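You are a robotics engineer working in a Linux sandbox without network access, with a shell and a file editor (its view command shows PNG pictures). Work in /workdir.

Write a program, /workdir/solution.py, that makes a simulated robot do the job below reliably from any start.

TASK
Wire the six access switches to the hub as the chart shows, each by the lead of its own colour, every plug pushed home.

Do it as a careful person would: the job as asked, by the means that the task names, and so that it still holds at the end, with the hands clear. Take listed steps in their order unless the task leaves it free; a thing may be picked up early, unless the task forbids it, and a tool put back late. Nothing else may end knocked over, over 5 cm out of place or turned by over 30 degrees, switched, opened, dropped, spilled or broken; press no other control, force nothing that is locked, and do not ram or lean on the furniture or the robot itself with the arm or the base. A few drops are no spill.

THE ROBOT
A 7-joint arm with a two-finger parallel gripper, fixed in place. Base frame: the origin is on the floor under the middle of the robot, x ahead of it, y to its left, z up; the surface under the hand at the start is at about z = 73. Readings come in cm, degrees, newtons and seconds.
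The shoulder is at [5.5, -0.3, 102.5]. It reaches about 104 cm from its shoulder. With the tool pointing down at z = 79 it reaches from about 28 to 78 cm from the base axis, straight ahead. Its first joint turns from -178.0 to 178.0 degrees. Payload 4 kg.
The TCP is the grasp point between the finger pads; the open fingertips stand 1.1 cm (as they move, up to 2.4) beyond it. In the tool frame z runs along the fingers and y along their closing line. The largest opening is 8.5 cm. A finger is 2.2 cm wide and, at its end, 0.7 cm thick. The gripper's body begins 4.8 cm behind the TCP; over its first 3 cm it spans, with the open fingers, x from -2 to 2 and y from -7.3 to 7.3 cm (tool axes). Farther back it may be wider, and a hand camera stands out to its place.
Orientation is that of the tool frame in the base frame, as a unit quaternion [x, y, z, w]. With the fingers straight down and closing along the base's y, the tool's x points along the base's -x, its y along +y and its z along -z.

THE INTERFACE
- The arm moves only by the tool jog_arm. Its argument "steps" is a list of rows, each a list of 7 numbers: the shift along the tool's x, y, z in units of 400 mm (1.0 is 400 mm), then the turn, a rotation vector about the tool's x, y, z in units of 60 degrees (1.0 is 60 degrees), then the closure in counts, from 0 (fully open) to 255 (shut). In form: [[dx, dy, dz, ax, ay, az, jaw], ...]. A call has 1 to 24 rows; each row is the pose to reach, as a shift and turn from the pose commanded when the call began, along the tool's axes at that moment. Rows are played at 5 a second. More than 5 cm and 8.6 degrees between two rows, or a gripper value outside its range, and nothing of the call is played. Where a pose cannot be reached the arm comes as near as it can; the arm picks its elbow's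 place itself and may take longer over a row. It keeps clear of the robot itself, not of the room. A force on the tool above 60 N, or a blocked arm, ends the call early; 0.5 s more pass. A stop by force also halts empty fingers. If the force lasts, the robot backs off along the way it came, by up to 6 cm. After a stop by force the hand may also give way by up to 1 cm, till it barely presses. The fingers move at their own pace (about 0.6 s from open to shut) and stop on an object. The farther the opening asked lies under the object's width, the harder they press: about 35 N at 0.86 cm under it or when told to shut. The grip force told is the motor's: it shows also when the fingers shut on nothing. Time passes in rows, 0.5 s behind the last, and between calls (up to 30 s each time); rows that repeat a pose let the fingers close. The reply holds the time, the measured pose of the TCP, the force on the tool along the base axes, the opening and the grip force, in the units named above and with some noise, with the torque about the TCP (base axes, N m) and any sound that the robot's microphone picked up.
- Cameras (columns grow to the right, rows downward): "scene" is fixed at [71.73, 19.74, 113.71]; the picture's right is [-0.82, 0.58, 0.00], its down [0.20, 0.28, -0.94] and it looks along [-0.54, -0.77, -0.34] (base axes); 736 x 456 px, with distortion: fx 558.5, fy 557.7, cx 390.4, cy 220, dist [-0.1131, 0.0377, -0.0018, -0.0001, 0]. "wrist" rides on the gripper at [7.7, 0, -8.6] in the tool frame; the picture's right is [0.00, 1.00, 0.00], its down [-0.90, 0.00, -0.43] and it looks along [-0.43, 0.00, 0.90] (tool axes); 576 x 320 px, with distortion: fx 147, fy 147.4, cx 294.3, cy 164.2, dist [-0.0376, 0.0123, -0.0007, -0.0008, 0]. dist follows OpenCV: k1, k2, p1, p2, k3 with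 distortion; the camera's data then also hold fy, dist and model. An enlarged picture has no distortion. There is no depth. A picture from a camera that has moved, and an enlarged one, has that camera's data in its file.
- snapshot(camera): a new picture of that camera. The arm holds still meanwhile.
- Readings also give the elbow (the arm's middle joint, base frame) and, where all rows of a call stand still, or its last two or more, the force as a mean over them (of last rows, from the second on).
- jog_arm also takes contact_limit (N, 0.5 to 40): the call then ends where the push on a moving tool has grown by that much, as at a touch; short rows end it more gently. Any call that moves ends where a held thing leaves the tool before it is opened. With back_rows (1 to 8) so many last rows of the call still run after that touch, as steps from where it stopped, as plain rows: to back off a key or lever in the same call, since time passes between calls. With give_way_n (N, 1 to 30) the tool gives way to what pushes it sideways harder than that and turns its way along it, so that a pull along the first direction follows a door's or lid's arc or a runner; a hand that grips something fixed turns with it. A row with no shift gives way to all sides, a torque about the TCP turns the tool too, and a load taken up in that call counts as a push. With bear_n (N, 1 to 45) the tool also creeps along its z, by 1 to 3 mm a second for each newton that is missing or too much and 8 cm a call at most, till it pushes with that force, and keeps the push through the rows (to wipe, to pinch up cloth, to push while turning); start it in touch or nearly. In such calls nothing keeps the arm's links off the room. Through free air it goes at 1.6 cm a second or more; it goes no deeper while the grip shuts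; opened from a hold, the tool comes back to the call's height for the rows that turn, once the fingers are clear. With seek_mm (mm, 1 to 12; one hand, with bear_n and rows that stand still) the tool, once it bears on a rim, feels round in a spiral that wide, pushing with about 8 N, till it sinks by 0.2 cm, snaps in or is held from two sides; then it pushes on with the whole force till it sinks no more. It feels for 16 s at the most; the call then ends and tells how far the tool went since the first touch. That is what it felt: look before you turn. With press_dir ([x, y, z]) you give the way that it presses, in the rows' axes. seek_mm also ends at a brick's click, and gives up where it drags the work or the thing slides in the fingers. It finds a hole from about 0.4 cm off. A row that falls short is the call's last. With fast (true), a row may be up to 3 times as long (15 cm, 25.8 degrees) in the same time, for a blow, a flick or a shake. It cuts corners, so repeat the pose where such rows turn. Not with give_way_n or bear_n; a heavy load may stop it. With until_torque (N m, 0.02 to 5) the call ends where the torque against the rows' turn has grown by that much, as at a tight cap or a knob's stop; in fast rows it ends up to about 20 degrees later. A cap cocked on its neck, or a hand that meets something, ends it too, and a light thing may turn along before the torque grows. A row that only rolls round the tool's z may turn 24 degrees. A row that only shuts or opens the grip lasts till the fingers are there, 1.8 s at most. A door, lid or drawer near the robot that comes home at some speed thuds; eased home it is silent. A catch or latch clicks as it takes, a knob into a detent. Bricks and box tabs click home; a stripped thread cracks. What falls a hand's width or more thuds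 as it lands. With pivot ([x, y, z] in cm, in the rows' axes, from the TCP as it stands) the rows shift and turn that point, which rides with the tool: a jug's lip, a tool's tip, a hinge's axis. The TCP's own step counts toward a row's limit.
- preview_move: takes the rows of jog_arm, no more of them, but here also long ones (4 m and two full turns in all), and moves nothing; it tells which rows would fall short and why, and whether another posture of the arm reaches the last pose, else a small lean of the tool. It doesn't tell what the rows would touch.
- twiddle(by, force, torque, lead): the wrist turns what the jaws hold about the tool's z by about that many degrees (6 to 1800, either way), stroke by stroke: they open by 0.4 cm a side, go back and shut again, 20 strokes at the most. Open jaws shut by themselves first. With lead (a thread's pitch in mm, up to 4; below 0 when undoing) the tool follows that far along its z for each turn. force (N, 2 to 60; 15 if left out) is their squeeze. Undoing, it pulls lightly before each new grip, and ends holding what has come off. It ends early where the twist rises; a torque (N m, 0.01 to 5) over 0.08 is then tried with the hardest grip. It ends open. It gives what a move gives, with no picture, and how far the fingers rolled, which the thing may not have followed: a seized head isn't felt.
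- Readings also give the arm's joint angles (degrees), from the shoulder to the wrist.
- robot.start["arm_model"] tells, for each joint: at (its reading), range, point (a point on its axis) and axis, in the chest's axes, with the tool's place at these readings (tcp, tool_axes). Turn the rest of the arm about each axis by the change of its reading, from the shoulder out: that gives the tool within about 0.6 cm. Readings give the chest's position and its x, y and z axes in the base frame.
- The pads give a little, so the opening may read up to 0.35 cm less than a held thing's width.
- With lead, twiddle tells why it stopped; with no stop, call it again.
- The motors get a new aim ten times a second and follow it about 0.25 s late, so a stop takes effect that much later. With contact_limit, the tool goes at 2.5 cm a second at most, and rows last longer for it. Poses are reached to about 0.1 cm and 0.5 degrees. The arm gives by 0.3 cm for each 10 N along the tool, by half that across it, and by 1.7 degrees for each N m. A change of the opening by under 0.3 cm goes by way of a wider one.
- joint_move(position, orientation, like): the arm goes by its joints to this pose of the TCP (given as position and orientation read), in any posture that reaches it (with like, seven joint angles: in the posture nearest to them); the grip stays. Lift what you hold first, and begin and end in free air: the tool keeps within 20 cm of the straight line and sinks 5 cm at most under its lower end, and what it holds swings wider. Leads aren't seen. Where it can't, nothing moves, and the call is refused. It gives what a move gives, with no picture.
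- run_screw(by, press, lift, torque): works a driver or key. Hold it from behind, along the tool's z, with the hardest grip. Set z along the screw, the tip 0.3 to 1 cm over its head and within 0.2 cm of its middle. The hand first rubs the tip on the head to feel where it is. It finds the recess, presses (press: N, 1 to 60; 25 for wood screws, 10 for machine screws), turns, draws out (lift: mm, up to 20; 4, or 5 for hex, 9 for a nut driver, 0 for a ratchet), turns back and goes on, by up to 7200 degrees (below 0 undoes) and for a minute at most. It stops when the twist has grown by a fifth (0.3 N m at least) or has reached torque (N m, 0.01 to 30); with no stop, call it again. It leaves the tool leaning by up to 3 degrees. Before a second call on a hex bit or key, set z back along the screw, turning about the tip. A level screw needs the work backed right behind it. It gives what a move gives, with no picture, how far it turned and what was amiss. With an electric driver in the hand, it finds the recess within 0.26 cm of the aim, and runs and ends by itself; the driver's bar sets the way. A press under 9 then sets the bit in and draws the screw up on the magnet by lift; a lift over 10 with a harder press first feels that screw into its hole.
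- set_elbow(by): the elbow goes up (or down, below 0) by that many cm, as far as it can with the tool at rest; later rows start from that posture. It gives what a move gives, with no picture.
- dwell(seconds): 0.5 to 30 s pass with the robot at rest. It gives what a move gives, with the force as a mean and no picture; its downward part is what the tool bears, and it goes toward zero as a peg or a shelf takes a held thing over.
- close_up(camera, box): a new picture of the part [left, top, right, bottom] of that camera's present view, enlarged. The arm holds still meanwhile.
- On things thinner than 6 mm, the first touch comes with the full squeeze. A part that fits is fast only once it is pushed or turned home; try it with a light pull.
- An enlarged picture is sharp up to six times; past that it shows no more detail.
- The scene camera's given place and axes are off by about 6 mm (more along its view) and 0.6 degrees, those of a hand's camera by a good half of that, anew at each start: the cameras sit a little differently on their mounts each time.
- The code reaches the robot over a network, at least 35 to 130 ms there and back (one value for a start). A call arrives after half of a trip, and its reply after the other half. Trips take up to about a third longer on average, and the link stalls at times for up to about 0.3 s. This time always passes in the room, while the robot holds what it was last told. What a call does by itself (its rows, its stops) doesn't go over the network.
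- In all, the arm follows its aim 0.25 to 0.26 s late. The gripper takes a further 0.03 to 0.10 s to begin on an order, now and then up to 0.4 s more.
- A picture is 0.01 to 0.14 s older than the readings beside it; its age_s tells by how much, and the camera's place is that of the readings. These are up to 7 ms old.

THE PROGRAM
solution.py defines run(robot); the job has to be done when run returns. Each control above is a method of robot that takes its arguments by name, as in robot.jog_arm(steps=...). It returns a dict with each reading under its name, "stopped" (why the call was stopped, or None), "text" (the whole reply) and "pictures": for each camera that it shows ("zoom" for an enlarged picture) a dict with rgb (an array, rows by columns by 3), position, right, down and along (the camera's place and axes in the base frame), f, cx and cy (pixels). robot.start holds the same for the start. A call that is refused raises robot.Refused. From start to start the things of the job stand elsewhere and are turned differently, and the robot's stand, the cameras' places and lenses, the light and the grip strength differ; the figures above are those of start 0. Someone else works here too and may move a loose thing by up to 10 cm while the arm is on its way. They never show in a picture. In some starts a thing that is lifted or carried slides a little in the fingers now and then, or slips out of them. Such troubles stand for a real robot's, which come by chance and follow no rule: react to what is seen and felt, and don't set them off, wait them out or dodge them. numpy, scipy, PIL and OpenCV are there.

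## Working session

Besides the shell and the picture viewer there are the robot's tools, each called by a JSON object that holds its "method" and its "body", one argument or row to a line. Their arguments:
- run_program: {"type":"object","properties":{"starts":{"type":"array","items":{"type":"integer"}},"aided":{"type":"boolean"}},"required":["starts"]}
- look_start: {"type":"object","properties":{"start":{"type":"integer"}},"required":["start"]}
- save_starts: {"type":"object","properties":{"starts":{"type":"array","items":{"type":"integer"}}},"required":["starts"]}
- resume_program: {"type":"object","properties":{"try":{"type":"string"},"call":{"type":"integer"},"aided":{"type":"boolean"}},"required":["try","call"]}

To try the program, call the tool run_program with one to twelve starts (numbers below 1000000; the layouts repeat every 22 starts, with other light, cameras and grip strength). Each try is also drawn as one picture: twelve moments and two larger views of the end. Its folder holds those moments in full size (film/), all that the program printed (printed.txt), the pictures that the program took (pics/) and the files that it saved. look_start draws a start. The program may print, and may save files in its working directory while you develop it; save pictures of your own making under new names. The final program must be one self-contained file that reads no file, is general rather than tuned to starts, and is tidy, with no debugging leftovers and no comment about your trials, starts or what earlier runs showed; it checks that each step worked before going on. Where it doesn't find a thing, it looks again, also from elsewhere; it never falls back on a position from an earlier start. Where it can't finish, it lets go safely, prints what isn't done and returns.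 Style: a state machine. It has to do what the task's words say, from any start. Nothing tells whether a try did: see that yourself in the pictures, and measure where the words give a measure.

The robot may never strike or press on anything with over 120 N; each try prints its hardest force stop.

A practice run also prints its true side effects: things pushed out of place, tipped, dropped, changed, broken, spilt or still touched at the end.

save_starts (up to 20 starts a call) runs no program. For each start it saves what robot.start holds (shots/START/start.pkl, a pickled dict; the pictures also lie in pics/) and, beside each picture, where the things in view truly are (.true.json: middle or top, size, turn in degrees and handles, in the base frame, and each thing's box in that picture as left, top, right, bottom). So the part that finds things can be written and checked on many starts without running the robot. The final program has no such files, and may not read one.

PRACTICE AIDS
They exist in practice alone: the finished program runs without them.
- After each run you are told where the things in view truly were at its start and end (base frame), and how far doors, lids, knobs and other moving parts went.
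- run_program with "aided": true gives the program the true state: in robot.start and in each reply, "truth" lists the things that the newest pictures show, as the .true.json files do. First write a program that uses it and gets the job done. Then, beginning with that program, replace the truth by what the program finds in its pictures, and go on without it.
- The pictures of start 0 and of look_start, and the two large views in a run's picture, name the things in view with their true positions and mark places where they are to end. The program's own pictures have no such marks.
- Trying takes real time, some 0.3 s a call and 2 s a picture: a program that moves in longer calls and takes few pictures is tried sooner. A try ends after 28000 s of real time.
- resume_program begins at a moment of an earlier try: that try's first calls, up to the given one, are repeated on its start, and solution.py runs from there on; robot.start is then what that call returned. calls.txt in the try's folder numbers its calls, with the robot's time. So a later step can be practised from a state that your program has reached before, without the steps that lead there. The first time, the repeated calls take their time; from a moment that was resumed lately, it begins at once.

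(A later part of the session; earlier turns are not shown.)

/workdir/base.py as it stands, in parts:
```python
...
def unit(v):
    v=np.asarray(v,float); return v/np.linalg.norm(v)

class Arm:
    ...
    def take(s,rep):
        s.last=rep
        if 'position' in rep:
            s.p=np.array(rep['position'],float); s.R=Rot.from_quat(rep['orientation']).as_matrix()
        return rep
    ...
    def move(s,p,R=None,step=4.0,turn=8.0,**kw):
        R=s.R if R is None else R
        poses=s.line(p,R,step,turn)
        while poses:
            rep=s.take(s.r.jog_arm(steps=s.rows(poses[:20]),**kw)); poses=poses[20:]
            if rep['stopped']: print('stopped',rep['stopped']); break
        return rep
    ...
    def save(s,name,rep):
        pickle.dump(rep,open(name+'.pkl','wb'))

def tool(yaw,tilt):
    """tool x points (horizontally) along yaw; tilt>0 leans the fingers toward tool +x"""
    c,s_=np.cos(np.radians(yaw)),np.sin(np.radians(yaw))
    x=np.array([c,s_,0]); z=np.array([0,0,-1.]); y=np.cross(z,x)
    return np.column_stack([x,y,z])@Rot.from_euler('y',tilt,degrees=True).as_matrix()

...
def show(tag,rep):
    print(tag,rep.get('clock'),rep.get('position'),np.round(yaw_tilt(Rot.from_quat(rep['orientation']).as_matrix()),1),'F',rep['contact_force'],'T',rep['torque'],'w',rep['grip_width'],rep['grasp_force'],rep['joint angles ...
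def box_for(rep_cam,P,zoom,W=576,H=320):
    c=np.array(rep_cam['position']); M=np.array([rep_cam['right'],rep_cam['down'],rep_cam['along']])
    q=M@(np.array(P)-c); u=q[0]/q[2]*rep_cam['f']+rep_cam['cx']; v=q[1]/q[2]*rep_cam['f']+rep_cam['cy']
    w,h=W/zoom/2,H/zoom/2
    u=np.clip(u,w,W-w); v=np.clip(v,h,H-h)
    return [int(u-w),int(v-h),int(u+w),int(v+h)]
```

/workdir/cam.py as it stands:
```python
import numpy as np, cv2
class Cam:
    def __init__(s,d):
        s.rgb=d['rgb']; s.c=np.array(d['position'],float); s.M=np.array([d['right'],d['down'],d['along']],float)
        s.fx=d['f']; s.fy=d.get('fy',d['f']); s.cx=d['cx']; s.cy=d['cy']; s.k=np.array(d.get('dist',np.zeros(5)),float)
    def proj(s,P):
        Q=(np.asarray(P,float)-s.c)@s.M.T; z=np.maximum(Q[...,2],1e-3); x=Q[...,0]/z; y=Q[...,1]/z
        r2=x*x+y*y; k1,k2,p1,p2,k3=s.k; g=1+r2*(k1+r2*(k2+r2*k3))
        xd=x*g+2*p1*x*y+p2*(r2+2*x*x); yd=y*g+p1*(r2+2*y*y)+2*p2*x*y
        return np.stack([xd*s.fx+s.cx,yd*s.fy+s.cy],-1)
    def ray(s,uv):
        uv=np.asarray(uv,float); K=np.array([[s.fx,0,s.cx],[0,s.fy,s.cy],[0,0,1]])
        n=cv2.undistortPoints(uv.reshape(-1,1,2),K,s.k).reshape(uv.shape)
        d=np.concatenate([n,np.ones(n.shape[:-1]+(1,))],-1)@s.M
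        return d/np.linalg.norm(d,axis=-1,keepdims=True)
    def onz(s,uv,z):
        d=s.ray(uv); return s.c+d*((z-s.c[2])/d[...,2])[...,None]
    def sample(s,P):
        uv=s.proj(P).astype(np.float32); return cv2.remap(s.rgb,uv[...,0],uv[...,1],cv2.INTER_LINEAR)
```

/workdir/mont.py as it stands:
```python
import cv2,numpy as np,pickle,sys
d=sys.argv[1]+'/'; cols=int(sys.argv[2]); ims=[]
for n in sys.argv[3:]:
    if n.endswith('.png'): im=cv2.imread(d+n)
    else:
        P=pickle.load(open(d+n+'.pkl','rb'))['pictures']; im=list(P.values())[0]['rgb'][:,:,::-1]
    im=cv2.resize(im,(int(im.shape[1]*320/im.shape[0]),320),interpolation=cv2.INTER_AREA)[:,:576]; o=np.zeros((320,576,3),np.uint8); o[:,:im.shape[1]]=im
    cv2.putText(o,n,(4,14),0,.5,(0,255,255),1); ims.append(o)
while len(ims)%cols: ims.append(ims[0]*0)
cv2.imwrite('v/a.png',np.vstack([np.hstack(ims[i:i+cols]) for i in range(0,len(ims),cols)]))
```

View /workdir/v/a.png

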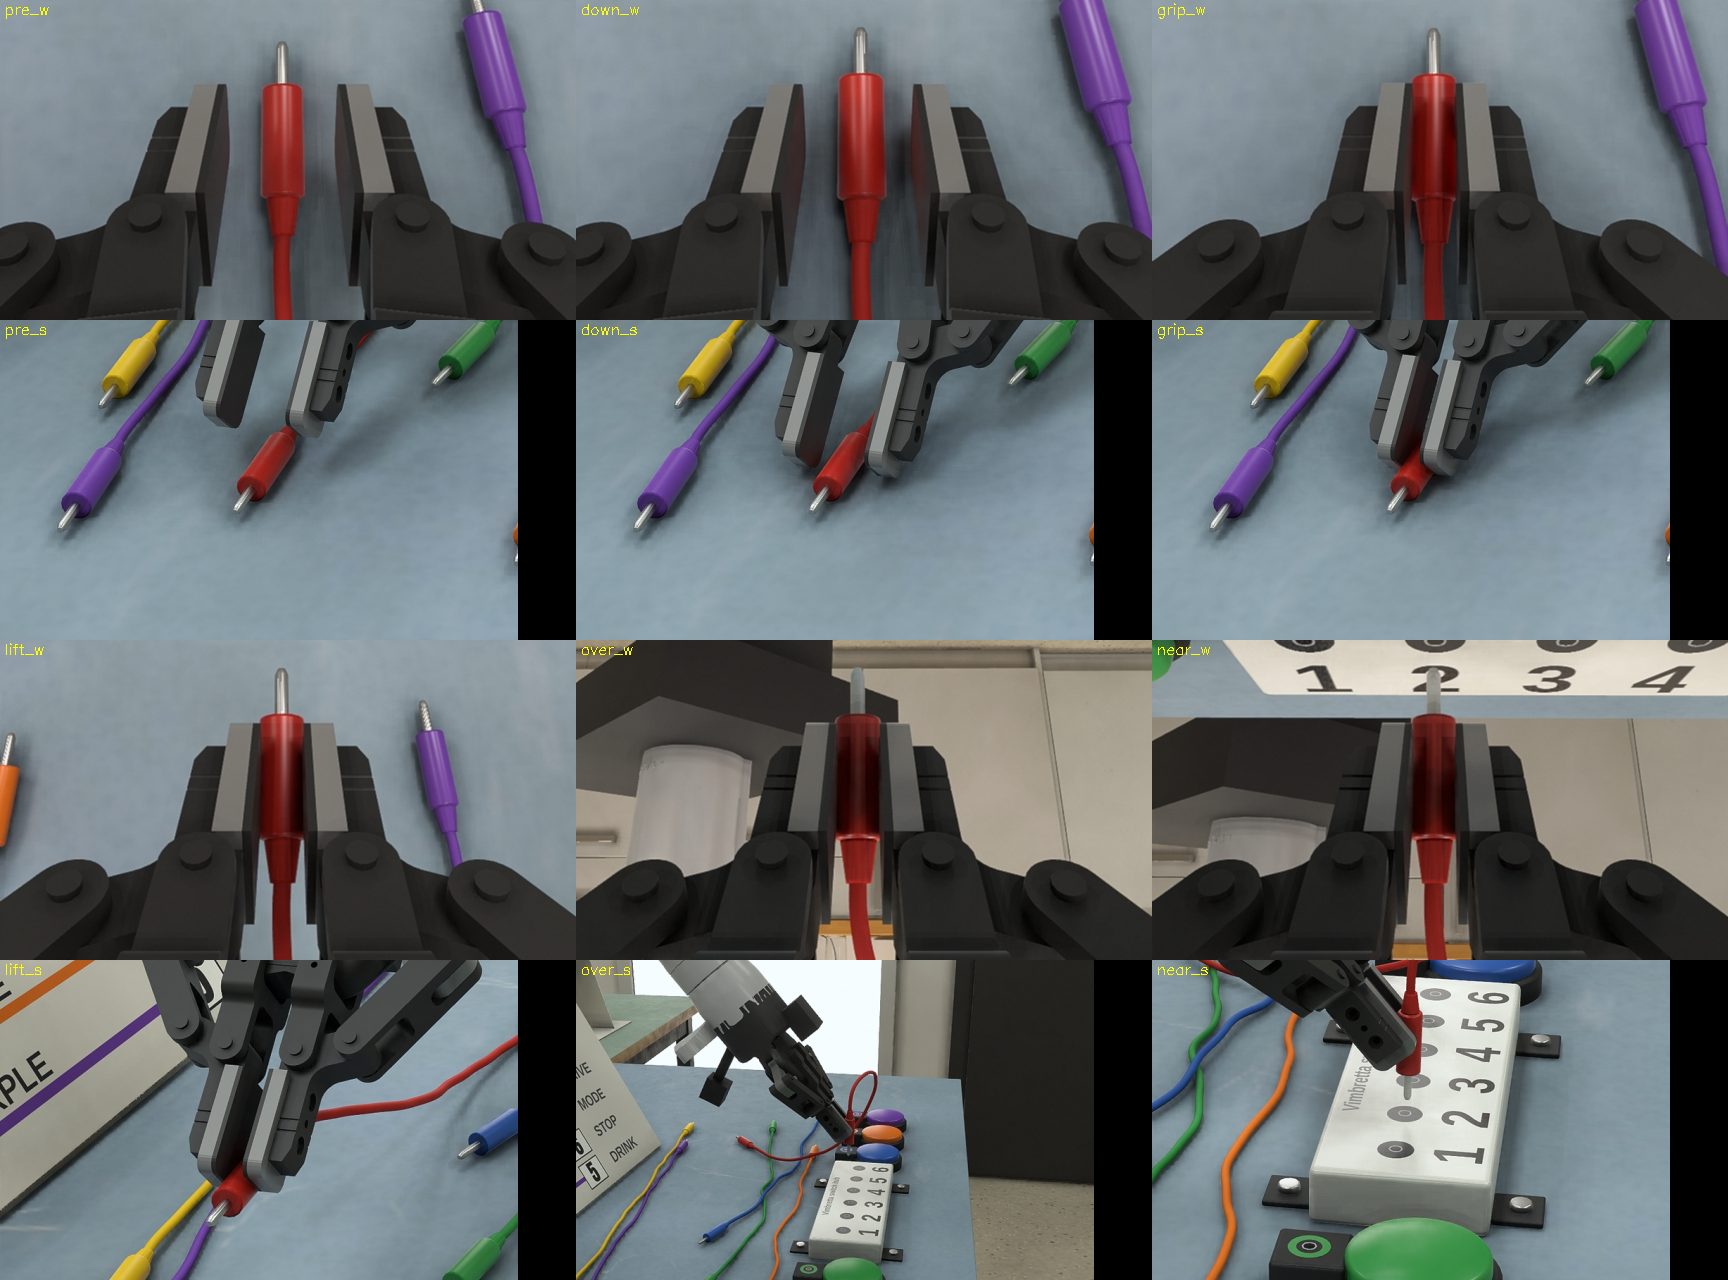

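```bash
cd /workdir; cat base.py > solution.py; cat >> solution.py <<'EOF'

def run(robot):
    a=Arm(robot) if 'position' in robot.start else None
    if a is None:
        robot.start.update(robot.dwell(seconds=.5)); a=Arm(robot)
    a.jaw=255
    sc=robot.snapshot(camera='scene')['pictures']['scene']
    def pics(tag,P,zs=6):
        z=robot.close_up(camera='wrist',box=[246,160,342,214]); a.save(f'{tag}_w',z)
        z=robot.close_up(camera='scene',box=box_for(sc,P,zs,736,456)); a.save(f'{tag}_s',z)
    al=40; A=np.array([-1.1,0,2.4])
    S=np.array([23.378,-40.151,75.59]); yi=-45
    R=tool(yi,-al)
    tip=A+np.array([np.sin(np.radians(al)),0,np.cos(np.radians(al))])*(1.85+1.4)+0.55*np.array([np.cos(np.radians(al)),0,-np.sin(np.radians(al))])
    p=S-R@tip; U=unit([-1,-1,0]); V=unit([1,-1,0])
    def T(): 
        e=a.p+a.R@tip-S; return np.round([e@U,e@V,e[2]],2)
    for du,dv in [(0.5,0),(0.3,0),(0.2,0),(0.1,0),(-.2,0),(0,.2),(0,-.2),(0,0)]:
        q=p+du*U+dv*V
        a.move(q+[0,0,.3],R); print('at',du,dv,T())
        rep=a.move(a.p+[0,0,-1.8],step=.25,contact_limit=4); print('   ',T(),rep['contact_force'],(rep['stopped'] or '')[:30])
        if du==0.5: pics('rim',S)
        if (du,dv)==(0,0): break
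        a.move(a.p+[0,0,-T()[2]+.3],step=.5)
    pics('in0',S)
    for lim in (8,15,25):
        rep=a.move(a.p+[0,0,-1.8],step=.2,contact_limit=lim); show('push',rep); print(T())
        show('dw',a.take(robot.dwell(seconds=.5))); pics(f'in{lim}',S)
    for k in range(4):
        rep=a.move(a.p+[0,0,.25]);  show('dw',a.take(robot.dwell(seconds=.5))); print(T())
    pics('out',S)
EOF
```

```text
(no output)
```

{"method": "resume_program", "body": {
  "try": "runs/006_start0",
  "call": 22
}}

```text
start 0: the program ran to its end; ended at 65 s after 50 calls; force stops 0; side effects: sw red lead a is still touched; picture: runs/007_start0/film.png
truly, at the start (base frame, cm): red lead middle [34.8, -52.7, 73.3]; red plug middle [51.7, -36.5, 73.5], turned 94.0 degrees; red plug middle [18.0, -68.9, 73.5], turned 115.0 degrees; yellow lead middle [37.9, -63.2, 73.3]; yellow plug middle [53.5, -45.8, 73.5], turned -42.0 degrees; yellow plug middle [22.1, -80.4, 73.5], turned 135.0 degrees; green lead middle [25.3, -55.2, 73.3]; green plug middle [42.0, -39.2, 73.5], turned -53.0 degrees; green plug middle [11.2, -73.7, 73.5], turned 102.0 degrees; blue lead middle [16.4, -61.4, 73.4]; blue plug middle [35.7, -48.6, 73.5], turned -66.0 degrees; blue plug middle [-1.0, -76.9, 73.5], turned 133.0 degrees; orange lead middle [28.6, -44.9, 73.3]; orange plug middle [45.0, -28.3, 73.5], turned 58.0 degrees; orange plug middle [12.3, -61.7, 73.5], turned 126.0 degrees; purple lead middle [41.9, -56.9, 73.3]
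truly, at the end (base frame, cm): red lead middle [16.7, -50.7, 78.6]; red plug middle [23.4, -40.2, 77.5], turned 132.0 degrees; red plug middle [18.2, -70.8, 73.6], turned -4.0 degrees; yellow lead middle [37.9, -63.2, 73.3]; yellow plug middle [53.5, -45.8, 73.5], turned -42.0 degrees; green lead middle [25.2, -55.2, 73.3]; green plug middle [42.0, -39.2, 73.6], turned -47.0 degrees; blue lead middle [16.4, -61.4, 73.4]; blue plug middle [35.7, -48.6, 73.5], turned -66.0 degrees; blue plug middle [-1.0, -76.9, 73.5], turned 133.0 degrees; orange lead middle [28.6, -44.9, 73.3]; orange plug middle [45.0, -28.3, 73.5], turned 58.0 degrees; purple lead middle [41.9, -56.9, 73.3]; purple plug middle [57.1, -39.2, 73.5], turned -40.0 degrees; purple plug middle [26.3, -74.3, 73.5], turned 136.0 degrees; wiring chart middle [50.7, -70.9, 86.3], turned -141.0 degrees
e: [-0.99, -1.36, -0.32]']
stopped stopped in row 8: the force on the tool changed by as much as was asked; the commanded pose now lies on the row's line, as far along as the tool got
push 53.1 [24.69, -41.51, 78.42] [-45.  -40.5] F [-1.1, -0.3, 1.1] T [-0.01, 0.11, 0.05] w 1.07 35.0 [-73.3, 71.7, -36.8, 56.3, 35.9, 103.0, -5.2] stopped in row 8: the force on the tool changed by as much as was asked; the commanded pose now lies on the row's line, as far along as the tool got ['heard: snap', "stopped in row 8: the force on the tool changed by as much as was asked; the commanded pose now lies on the row's line, as far along as the tool got"]
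[ 0.04  0.02 -1.54]
dw 54.2 [24.68, -41.49, 78.43] [-45.1 -40.2] F [-0.2, -2.1, 0.8] T [-0.08, 0.08, 0.04] w 1.07 34.5 [-73.4, 71.4, -36.8, 56.8, 35.9, 102.6, -5.5] None ['mean force: [0.0, -2.2, -0.2]']
stopped stopped in row 8: the force on the tool changed by as much as was asked; the commanded pose now lies on the row's line, as far along as the tool got
push 56.4 [24.71, -41.51, 78.4] [-45.  -40.4] F [0.2, -2.4, 1.0] T [-0.08, 0.05, 0.02] w 1.07 34.8 [-73.1, 71.5, -36.2, 56.5, 35.6, 102.6, -5.3] stopped in row 8: the force on the tool changed by as much as was asked; the commanded pose now lies on the row's line, as far along as the tool got ["stopped in row 8: the force on the tool changed by as much as was asked; the commanded pose now lies on the row's line, as far along as the tool got"]
[ 0.04  0.04 -1.56]
dw 57.5 [24.69, -41.51, 78.41] [-45.  -40.3] F [-0.4, -3.7, -0.2] T [-0.09, -0.02, 0.04] w 1.07 34.9 [-73.2, 71.4, -36.2, 56.7, 35.6, 102.5, -5.1] None ['mean force: [0.23, -3.21, 0.17]']
dw 59.6 [24.68, -41.48, 78.43] [-44.9 -39.8] F [0.6, -3.2, -3.6] T [-0.14, -0.05, 0.02] w 1.07 35.2 [-73.4, 70.9, -36.3, 57.6, 35.6, 101.7, -5.4] None ['mean force: [0.51, -3.91, -4.29]']
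[ 0.03  0.04 -1.55]
dw 61.4 [24.68, -41.48, 78.43] [-44.8 -39.7] F [-0.1, -4.0, -7.4] T [-0.24, -0.06, 0.02] w 1.07 35.3 [-73.4, 70.9, -36.3, 57.6, 35.6, 101.7, -5.4] None ['mean force: [-0.67, -3.4, -8.02]']
[ 0.04  0.05 -1.55]
dw 63.2 [24.67, -41.47, 78.7] [-44.9 -39.7] F [-1.5, -4.9, -9.3] T [-0.27, -0.06, 0.08] w 1.07 34.9 [-73.4, 70.6, -36.3, 57.8, 35.5, 101.7, -5.5] None ['mean force: [-1.12, -4.57, -9.29]']
[ 0.05  0.03 -1.28]
dw 65.0 [24.68, -41.46, 79.14] [-44.8 -39.9] F [-0.9, -2.9, -3.2] T [-0.18, -0.01, 0.03] w 1.07 35.2 [-73.4, 70.4, -36.3, 57.4, 35.3, 102.4, -5.2] None ['mean force: [-0.64, -2.75, -3.36]']
[ 0.03  0.02 -0.84]
```

```bash
cd /workdir; grep -v '^stopped' runs/007_start0/printed.txt | cut -c1-150 | head -21;  grep -o "\[\('heard[^]]*\)" runs/007_start0/printed.txt | cut -c1-50; python3 mont.py runs/007_start0 3 rim_w in0_w in25_w rim_s in0_s in25_s
```

```text
at 0.5 0 [ 0.56 -0.06  0.39]
    [ 0.57  0.09 -0.11] [-0.2, -0.4, 0.1] stopped in row 4: the force on
at 0.3 0 [0.24 0.04 0.31]
    [ 0.24  0.01 -0.13] [0.0, 0.2, 0.8] stopped in row 5: the force on
at 0.2 0 [ 0.15 -0.04  0.26]
    [ 0.1   0.02 -0.26] [1.5, 0.1, -0.3] stopped in row 5: the force on
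at 0.1 0 [-0.02  0.01  0.31]
    [ 0.02  0.05 -0.62] [0.0, -1.2, -3.3] stopped in row 6: the force on
at -0.2 0 [-0.24 -0.01  0.25]
    [-0.25  0.1  -0.13] [0.1, 0.6, 0.9] stopped in row 4: the force on
at 0 0.2 [0.01 0.16 0.34]
    [ 0.06  0.09 -0.29] [0.8, 1.8, -0.6] stopped in row 6: the force on
at 0 -0.2 [ 0.02 -0.18  0.19]
    [-0.02 -0.17 -0.14] [1.0, 0.2, 0.1] stopped in row 4: the force on
at 0 0 [-0.07 -0.05  0.25]
    [-0.03 -0.05 -0.24] [1.0, -1.4, 0.9] stopped in row 5: the force on
push 49.8 [24.68, -41.47, 78.94] [-45. -40.] F [0.1, -1.3, 0.3] T [-0.03, 0.04, 0.01] w 1.07 34.6 [-73.6, 71.0, -37.4, 57.0, 36.1, 102.9, -5.8] stoppe
[ 0.03  0.02 -1.03]
dw 50.9 [24.66, -41.48, 78.94] [-45.  -40.2] F [-1.9, -2.2, 0.1] T [-0.08, 0.06, 0.07] w 1.07 34.9 [-73.7, 71.1, -37.4, 56.9, 36.1, 103.0, -5.5] None 
push 53.1 [24.69, -41.51, 78.42] [-45.  -40.5] F [-1.1, -0.3, 1.1] T [-0.01, 0.11, 0.05] w 1.07 35.0 [-73.3, 71.7, -36.8, 56.3, 35.9, 103.0, -5.2] sto
[ 0.04  0.02 -1.54]
['heard: snap', "stopped in row 8: the force on th
```

View /workdir/v/a.png

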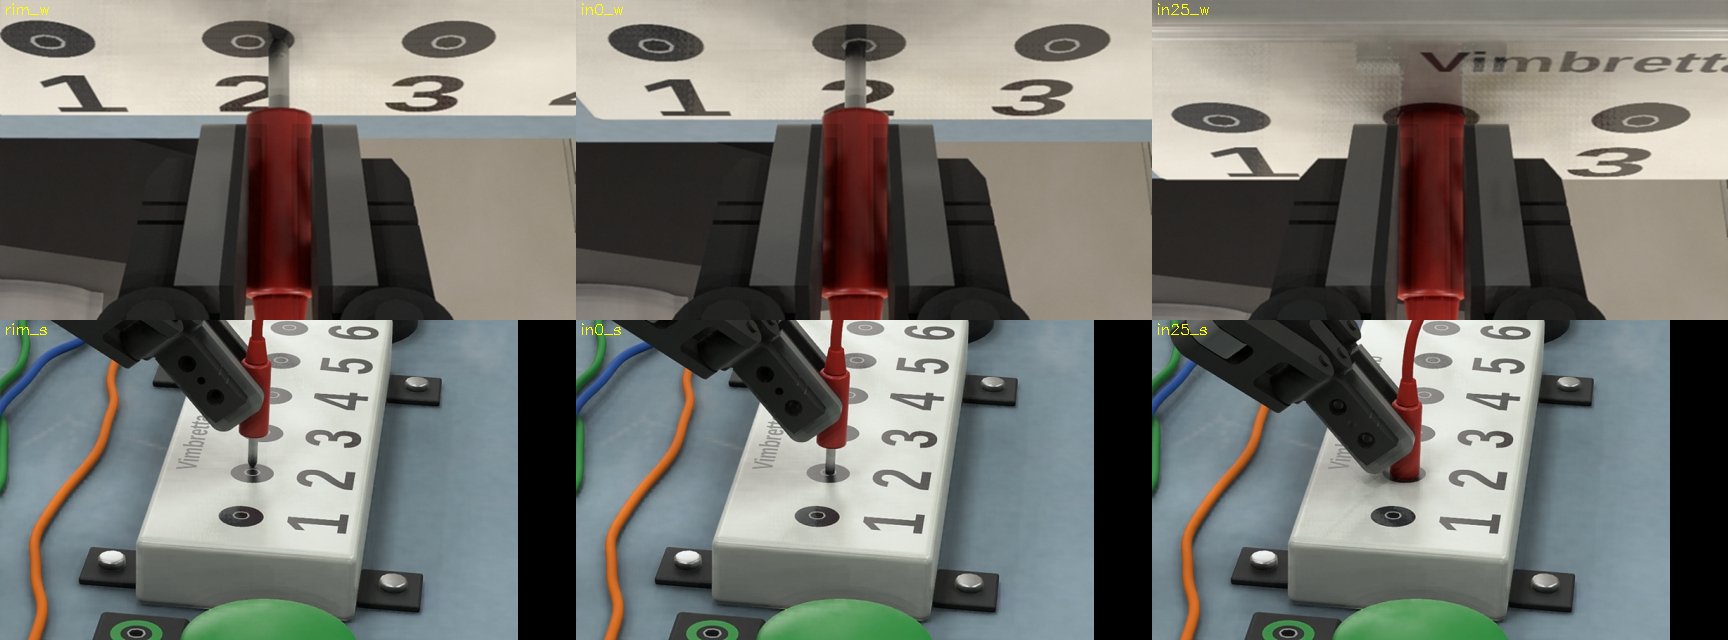

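```bash
cd /workdir; cat > t2.py <<'EOF'
import cv2,numpy as np,pickle,json,glob
from cam import *
np.set_printoptions(precision=2,suppress=True,linewidth=200)
for n in ('a3','a4','a6'):
    print([t['name'] for t in pickle.load(open(f'runs/004_start0/{n}.pkl','rb'))['truth']][-5:])
names=set()
for f in glob.glob('shots/*/pics/*.true.json'): names|={t['name'] for t in json.load(open(f))['things']}
print(names)
for cam in ('wrist','scene'):
  for i in list(range(0,24))+[44,45]:
    s=pickle.load(open(f'shots/{i}/start.pkl','rb')); c=Cam(s['pictures'][cam])
    hsv=cv2.cvtColor(c.rgb.astype(np.float32)/255,cv2.COLOR_RGB2HSV)
    T=json.load(open(f'shots/{i}/pics/000_{cam}.true.json'))['things']
    P=np.array([t['centre'] for t in T if 'lead' in t['name']]).mean(0)
    X,Y=np.meshgrid(np.arange(-12,12,.5),np.arange(-12,12,.5)); im=c.sample(np.stack([X+P[0],Y+P[1],X*0+73],-1)).reshape(-1,3)
    im=im[im.max(1)>60]; tb=np.median(im,0)
    out=[]
    for lo,hi in ((-15,12),(12,38),(38,75),(90,170),(195,245),(250,310)):
        h=(hsv[...,0]+15)%360-15
        m=((h>lo)&(h<hi)&(hsv[...,1]>.47)&(hsv[...,2]>.25)).astype(np.uint8)
        uv=c.proj(P); yy,xx=np.mgrid[:m.shape[0],:m.shape[1]]; m&=np.hypot(xx-uv[0],yy-uv[1])<170
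        m=cv2.erode(m,np.ones((5,5)))>0
        out.append('%4.0f %.2f %.2f'%(np.median(h[m]),np.median(hsv[...,1][m]),np.median(hsv[...,2][m])) if m.any() else ' '*14)
    if cam=='wrist': print(cam,i,tb,'%3.0f %.2f'%tuple(cv2.cvtColor(np.float32(tb[None,None]/255),cv2.COLOR_RGB2HSV)[0,0,:2]),'|'.join(out))
EOF
python3 t2.py
```

```text
['blue plug', 'orange lead', 'orange plug', 'orange plug', 'purple lead']
['blue plug', 'orange lead', 'orange plug', 'orange plug', 'purple lead']
['blue plug', 'orange lead', 'orange plug', 'orange plug', 'purple lead']
{'yellow lead', 'purple lead', 'green plug', 'green lead', 'red lead', 'blue plug', 'orange plug', 'yellow plug', 'blue lead', 'red plug', 'orange lead'}
wrist 0 [139. 147. 154.] 208 0.10    4 0.75 0.76|  23 0.83 0.78|  46 0.79 0.93| 126 0.58 0.59| 220 0.62 0.63| 272 0.57 0.50
wrist 1 [150. 165. 172.] 199 0.13    3 0.72 0.86|  25 0.82 0.89|  51 0.67 0.98| 128 0.58 0.67| 219 0.63 0.74| 270 0.56 0.60
wrist 2 [165. 174. 179.] 201 0.08    4 0.75 0.87|  24 0.83 0.87|  52 0.62 0.94| 125 0.57 0.67| 219 0.62 0.75| 274 0.57 0.56
wrist 3 [153. 160. 167.] 210 0.08    3 0.76 0.81|  23 0.83 0.81|  46 0.79 0.98| 126 0.57 0.62| 220 0.68 0.56| 273 0.58 0.52
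wrist 4 [162. 166. 177.] 224 0.08               |  25 0.72 1.00|  48 0.71 1.00| 126 0.56 0.65| 221 0.62 0.78| 273 0.58 0.60
wrist 5 [148. 163. 187.] 217 0.21    2 0.74 0.78|  26 0.68 0.90|  51 0.69 0.89| 134 0.60 0.61| 221 0.66 0.79| 268 0.59 0.74
wrist 6 [188.  215.5 239. ] 208 0.21    2 0.66 0.99|  32 0.58 1.00|  60 0.59 1.00| 133 0.57 0.78| 218 0.67 1.00|              
wrist 7 [121. 130. 150.] 221 0.19    1 0.73 0.71|  23 0.74 0.87|  48 0.72 0.88|              | 221 0.67 0.70| 266 0.57 0.66
wrist 8 [160. 176. 195.] 213 0.18               |  26 0.68 0.97|              | 132 0.53 0.66| 220 0.65 0.83| 267 0.55 0.78
wrist 9 [168. 186. 208.] 213 0.19    2 0.73 0.93|  28 0.68 1.00|  56 0.67 1.00| 133 0.60 0.73| 220 0.66 0.93| 266 0.58 0.85
wrist 10 [158. 172. 191.] 215 0.17               |  25 0.70 0.99|              |              | 220 0.65 0.84| 268 0.56 0.77
wrist 11 [161. 177. 193.] 210 0.17    2 0.69 0.87|  26 0.67 1.00|  54 0.71 1.00| 132 0.60 0.69| 220 0.65 0.88| 266 0.56 0.80
wrist 12 [144. 148. 150.] 200 0.04    4 0.73 0.81|  23 0.84 0.78|  46 0.76 0.96| 124 0.56 0.60| 220 0.62 0.65| 275 0.56 0.49
wrist 13 [148. 170. 189.] 208 0.22    2 0.69 0.80|  26 0.80 0.71|  57 0.61 0.89| 133 0.59 0.67| 220 0.66 0.81|              
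wrist 14 [143. 156. 169.] 210 0.15    3 0.73 0.82|  24 0.74 0.98|  49 0.80 0.98| 130 0.60 0.63| 220 0.65 0.75| 268 0.60 0.56
wrist 15 [154. 171. 184.] 206 0.16    2 0.71 0.84|  24 0.81 0.85|  51 0.67 0.97| 130 0.57 0.66| 220 0.69 0.65| 268 0.59 0.60
wrist 16 [150. 157. 169.] 218 0.11    2 0.72 0.81|  24 0.71 0.87|  52 0.60 0.88| 128 0.56 0.62| 221 0.66 0.70| 273 0.59 0.68
wrist 17 [171. 180. 188.] 208 0.09    3 0.74 0.87|  25 0.73 1.00|  50 0.69 1.00| 126 0.57 0.70| 220 0.64 0.79| 274 0.57 0.75
wrist 18 [185. 192. 200.] 212 0.07               |  24 0.82 0.99|  60 0.59 1.00| 126 0.56 0.78| 220 0.63 0.77| 274 0.57 0.66
wrist 19 [139. 152. 166.] 211 0.16               |  25 0.70 0.91|  53 0.70 0.91| 131 0.61 0.62| 220 0.66 0.76| 268 0.56 0.71
wrist 20 [155. 175. 190.] 206 0.18               |  25 0.81 0.83|              | 130 0.55 0.64| 220 0.70 0.64| 266 0.59 0.60
wrist 21 [153. 160. 169.] 214 0.09    3 0.77 0.84|  24 0.70 0.96|  49 0.72 0.98|              | 220 0.63 0.75| 273 0.56 0.70
wrist 22 [154. 161. 166.] 205 0.07    3 0.74 0.84|  23 0.83 0.85|  48 0.72 0.98| 125 0.57 0.62| 219 0.67 0.60| 274 0.57 0.54
wrist 23 [140. 147. 147.] 180 0.05               |  23 0.86 0.73|  47 0.71 0.93| 123 0.57 0.57| 219 0.66 0.49| 277 0.57 0.44
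wrist 44 [146. 162. 184.] 215 0.21    1 0.67 0.80|  23 0.80 0.79|  50 0.70 0.93| 133 0.58 0.60| 221 0.72 0.64| 265 0.61 0.59
wrist 45 [148. 159. 172.] 213 0.14    2 0.71 0.85|  24 0.71 0.95|  51 0.69 0.98| 131 0.58 0.66| 221 0.64 0.80| 268 0.56 0.73
```

```bash
mkdir -p /workdir/src; cd /workdir; cat > src/a_core.py <<'EOF'
"""Wires six access switches to their hub as the chart shows.

A state machine: find the row of switches, measure the sockets (which also calibrates the hand
camera), read the chart, then, plug by plug: survey the leads, pick a plug up with the hand leaning,
stand it upright over its socket, push it home and check it.  Units are cm, degrees and newtons.
"""
from dataclasses import dataclass, field

import cv2
import numpy as np
from scipy.ndimage import map_coordinates
from scipy.optimize import least_squares, linear_sum_assignment, minimize
from scipy.spatial import cKDTree
from scipy.spatial.transform import Rotation

UP = np.array([0.0, 0.0, 1.0])
COLOURS = ("red", "orange", "yellow", "green", "blue", "purple")
HUES = ((-22, 13), (13, 38), (38, 78), (95, 172), (207, 243), (250, 312))

# Sizes of the things.
TABLE_Z = 73.0
HUB_HEIGHT, HUB_PITCH, HUB_DISC = 2.6, 3.5, 0.78
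CAP_HEIGHT, CAP_RADIUS, CAP_TO_SOCKET = 3.0, 3.0, 4.3
BLOCK_HEIGHT, RING_OUTER, RING_INNER = 2.2, 0.85, 0.5
BARREL_RADIUS, BARREL_LENGTH, RELIEF_LENGTH, PIN_LENGTH = 0.55, 2.7, 1.0, 1.4
CABLE_RADIUS = 0.2


# ---------------------------------------------------------------- geometry

def unit(v):
    v = np.asarray(v, float)
    return v / np.linalg.norm(v, axis=-1, keepdims=True)


def wrap(angle):
    return (angle + 180.0) % 360.0 - 180.0


def heading(v):
    return float(np.degrees(np.arctan2(v[1], v[0])))


def level(yaw):
    return np.array([np.cos(np.radians(yaw)), np.sin(np.radians(yaw)), 0.0])


def turn(axis, angle):
    return Rotation.from_rotvec(np.radians(angle) * np.asarray(axis, float)).as_matrix()


def angle_between(a, b):
    return float(np.degrees(np.arccos(np.clip(unit(a) @ unit(b), -1, 1))))


def tool_axes(yaw, tilt):
    """The camera's side of the hand faces `yaw`; the fingers lean that way by `tilt`."""
    x = level(yaw)
    return np.column_stack([x, np.cross(-UP, x), -UP]) @ turn([0, 1, 0], tilt)


def yaw_and_tilt(axes):
    yaw = heading([-axes[1, 1], axes[0, 1]])
    return yaw, float(np.degrees(np.arctan2(axes[:, 2] @ level(yaw), -axes[2, 2])))


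def disc(radius):
    n = int(radius)
    rows, cols = np.mgrid[-n:n + 1, -n:n + 1]
    return (np.hypot(rows, cols) <= radius).astype(np.uint8)


class Sheet:
    """A rectangle of a plane, sampled as a picture: columns run along `across`, rows along `along`."""

    def __init__(self, origin, across, along, span_across, span_along, step):
        self.across, self.along, self.step = np.asarray(across), np.asarray(along), step
        self.corner = origin + span_across[0] * self.across + span_along[0] * self.along
        self.shape = (int(round((span_along[1] - span_along[0]) / step)) + 1,
                      int(round((span_across[1] - span_across[0]) / step)) + 1)

    @classmethod
    def around(cls, centre, half, step):
        return cls(np.asarray(centre, float), level(0), level(90), (-half, half), (-half, half), step)

    def point(self, col, row):
        return self.corner + self.step * (np.multiply.outer(col, self.across) + np.multiply.outer(row, self.along))

    def grid(self):
        rows, cols = np.indices(self.shape)
        return self.point(cols, rows)


# ---------------------------------------------------------------- pictures

def colour_labels(rgb):
    """For each pixel the index of its lead colour, or -1."""
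    hue, sat, value = cv2.split(cv2.cvtColor(rgb.astype(np.float32) / 255, cv2.COLOR_RGB2HSV))
    hue = (hue + 30) % 360 - 30
    labels = np.full(hue.shape, -1, np.int8)
    for index, (low, high) in enumerate(HUES):
        floor = {"blue": 0.47, "green": 0.36, "purple": 0.36}.get(COLOURS[index], 0.44)
        labels[(hue >= low) & (hue < high) & (sat > floor) & (sat * value > 0.09)] = index
    return labels


class View:
    """A picture with its camera.  `mount` corrects the camera's place: a shift and a turn in its own axes."""

    def __init__(self, picture, mount=None):
        self.rgb = picture["rgb"]
        self.told_place = np.array(picture["position"], float)
        self.told_axes = np.array([picture["right"], picture["down"], picture["along"]], float)
        self.focal = np.array([picture["f"], picture.get("fy", picture["f"])], float)
        self.centre = np.array([picture["cx"], picture["cy"]], float)
        self.dist = np.array(picture.get("dist", np.zeros(5)), float)
        self.size = np.array(self.rgb.shape[1::-1])
        self._labels = None
        self.correct(np.zeros(6) if mount is None else mount)

    def correct(self, mount):
        self.place = self.told_place + mount[:3] @ self.told_axes
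        self.axes = Rotation.from_rotvec(mount[3:]).as_matrix() @ self.told_axes

    @property
    def labels(self):
        if self._labels is None:
            self._labels = colour_labels(cv2.GaussianBlur(self.rgb, (0, 0), 0.6))
        return self._labels

    def project(self, points):
        q = (np.asarray(points) - self.place) @ self.axes.T
        xy = np.clip(q[..., :2] / np.maximum(q[..., 2:], 1e-3), -4, 4)
        if self.dist.any():
            k1, k2, p1, p2, k3 = self.dist
            x, y = xy[..., 0], xy[..., 1]
            r2 = x * x + y * y
            gain = 1 + r2 * (k1 + r2 * (k2 + r2 * k3))
            xy = np.stack([x * gain + 2 * p1 * x * y + p2 * (r2 + 2 * x * x),
                           y * gain + p1 * (r2 + 2 * y * y) + 2 * p2 * x * y], -1)
        return xy * self.focal + self.centre

    def sees(self, points, margin=0):
        pixels = self.project(points)
        return ((pixels >= margin) & (pixels <= self.size - 1 - margin)).all(-1)

    def scale(self, point):
        """Pixels for each cm at that point."""
        return self.focal[0] / ((point - self.place) @ self.axes[2])

    def sample(self, points, image=None):
        pixels = self.project(points).astype(np.float32)
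        return cv2.remap(self.rgb if image is None else image, pixels[..., 0], pixels[..., 1], cv2.INTER_LINEAR)
EOF
cat > src/c_row.py <<'EOF'
# ---------------------------------------------------------------- the switches and the hub

def find_caps(view, table_z):
    """The switches' caps in a picture: {colour index: centre}."""
    sheet = Sheet.around([0, 0, table_z + CAP_HEIGHT], 90, 0.3)
    flat = view.sample(sheet.grid())
    labels = colour_labels(flat)
    brightness = flat.max(2)
    around = np.radians(np.arange(0, 360, 10))
    caps = {}
    for colour in range(len(COLOURS)):
        mask = cv2.morphologyEx((labels == colour).astype(np.uint8), cv2.MORPH_CLOSE, disc(3))
        mask = cv2.morphologyEx(mask, cv2.MORPH_OPEN, disc(5))
        best = 0.0
        for contour in cv2.findContours(mask, cv2.RETR_EXTERNAL, cv2.CHAIN_APPROX_NONE)[0]:
            (col, row), sides, _ = cv2.minAreaRect(contour)
            short, long = sorted(np.multiply(sides, sheet.step))
            if not (1.4 * CAP_RADIUS < short < 2.5 * CAP_RADIUS and long < 3.2 * CAP_RADIUS):
                continue
            reach = np.linspace(1.15, 1.5, 4)[:, None] * CAP_RADIUS / sheet.step
            rim = map_coordinates(brightness, [row + reach * np.sin(around), col + reach * np.cos(around)], order=0)
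            dark = np.mean(((rim > 0) & (rim < 0.5 * brightness[int(row), int(col)] + 15)).any(0))
            if dark > max(best, 0.25):
                best, caps[colour] = dark, sheet.point(col, row)
    return in_line(caps)


def in_line(points):
    """The largest subset of a dict of points that lies in one row."""
    best = {}
    for a in points.values():
        for b in points.values():
            if 5 < np.linalg.norm(b - a) < 75:
                normal = np.cross(UP, unit(b - a))
                row = {k: p for k, p in points.items()
                       if abs((p - a) @ normal) < 4 and np.linalg.norm(p - (a + b) / 2) < 70}
                best = max(best, row, key=len)
    return best
EOF
cat > t3.py <<'EOF'
import pickle,time
for f in ('a_core','c_row'): exec(open(f'src/{f}.py').read())
np.set_printoptions(precision=1,suppress=True,linewidth=200)
for i in list(range(0,24))+[44,45]:
    s=pickle.load(open(f'shots/{i}/start.pkl','rb')); t=time.time()
    a=find_caps(View(s['pictures']['scene']),73); b=find_caps(View(s['pictures']['wrist']),73)
    e=[np.linalg.norm(a[k]-b[k]) for k in a if k in b]
    P=a if len(a)==6 else b
    o=''
    if len(P)==6:
        c=np.mean(list(P.values()),0); U=unit(P[5]-P[0]); V=np.cross(UP,U); base=np.array([6,0,76])-c
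        o='%.0f base %.0f %.0f'%(heading(V),base@U,base@V)+str(np.array([(P[k]-c)@U for k in (0,2,3,4,1,5)]))+str(np.array([(P[k]-c)@V for k in (0,2,3,4,1,5)]))
    print(i,len(a),len(b),np.round(max(e,default=-1),1),o,round(time.time()-t,1))
EOF
python3 t3.py
```

```text
0 6 3 3.1 -45 base -19 -39[-30.7 -23.3 -16.4  15.5  23.9  30.9][ 0.   0.1 -0.2 -0.3  0.4  0. ] 0.5
1 5 4 8.6  0.2
2 4 3 2.4  0.2
3 5 3 4.5  0.2
4 6 4 6.7 -46 base -11 -40[-28.6 -21.6 -14.5  14.6  22.   28.2][-0.  -0.  -0.   0.   0.1 -0. ] 0.2
5 5 6 1.7 0 base -22 -27[-29.4 -22.3 -15.2  15.1  22.3  29.5][-0.   0.1  0.  -0.1  0.  -0. ] 0.2
6 6 4 4.2 -1 base -32 -27[-31.  -23.3 -16.1  16.   23.5  30.9][-0.   0.1  0.1  0.  -0.1 -0. ] 0.2
7 6 6 2.0 -45 base -23 -44[-30.8 -22.7 -15.9  15.9  23.2  30.3][ 0.  -0.  -0.1 -0.   0.1  0. ] 0.2
8 4 3 3.2  0.2
9 6 5 5.6 -0 base -27 -31[-29.  -22.1 -15.2  15.1  22.2  28.9][ 0.1 -0.  -0.  -0.4  0.2  0.1] 0.2
10 5 3 4.0  0.3
11 6 6 2.5 -44 base -19 -47[-29.7 -22.7 -15.4  15.3  22.7  29.9][ 0.1  0.1 -0.1 -0.  -0.1  0.1] 0.2
12 5 4 2.8  0.2
13 5 3 0.7  0.2
14 6 4 2.3 -45 base -28 -33[-29.9 -22.8 -15.6  15.7  22.7  30.1][-0.   0.1  0.1 -0.1 -0.1 -0. ] 0.2
15 5 3 2.7  0.2
16 3 6 2.0 -0 base -22 -28[-29.7 -22.5 -15.2  15.3  22.5  29.6][ 0.   0.  -0.1 -0.1  0.2  0. ] 0.2
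17 5 6 6.8 0 base -17 -27[-30.2 -22.8 -15.6  15.5  22.8  30.2][ 0.   0.1 -0.1 -0.   0.   0. ] 0.2
18 6 0 -1 -1 base -23 -26[-31.  -23.5 -16.   16.1  23.5  30.9][-0.  -0.   0.1 -0.1  0.  -0. ] 0.2
19 6 4 5.5 -44 base -26 -34[-28.2 -21.7 -15.   14.7  21.7  28.7][-0.  -0.   0.  -0.   0.1 -0. ] 0.2
20 5 2 2.9  0.2
21 4 6 1.9 -45 base -18 -33[-29.4 -22.3 -15.4  15.2  22.4  29.5][ 0.1  0.1 -0.2  0.1 -0.1  0.1] 0.2
22 4 3 2.8  0.3
23 4 3 2.6  0.2
44 5 3 1.3  0.2
45 6 6 4.0 -45 base -19 -42[-29.6 -22.6 -15.2  15.1  22.8  29.5][-0.  -0.  -0.1 -0.   0.1 -0. ] 0.2
```

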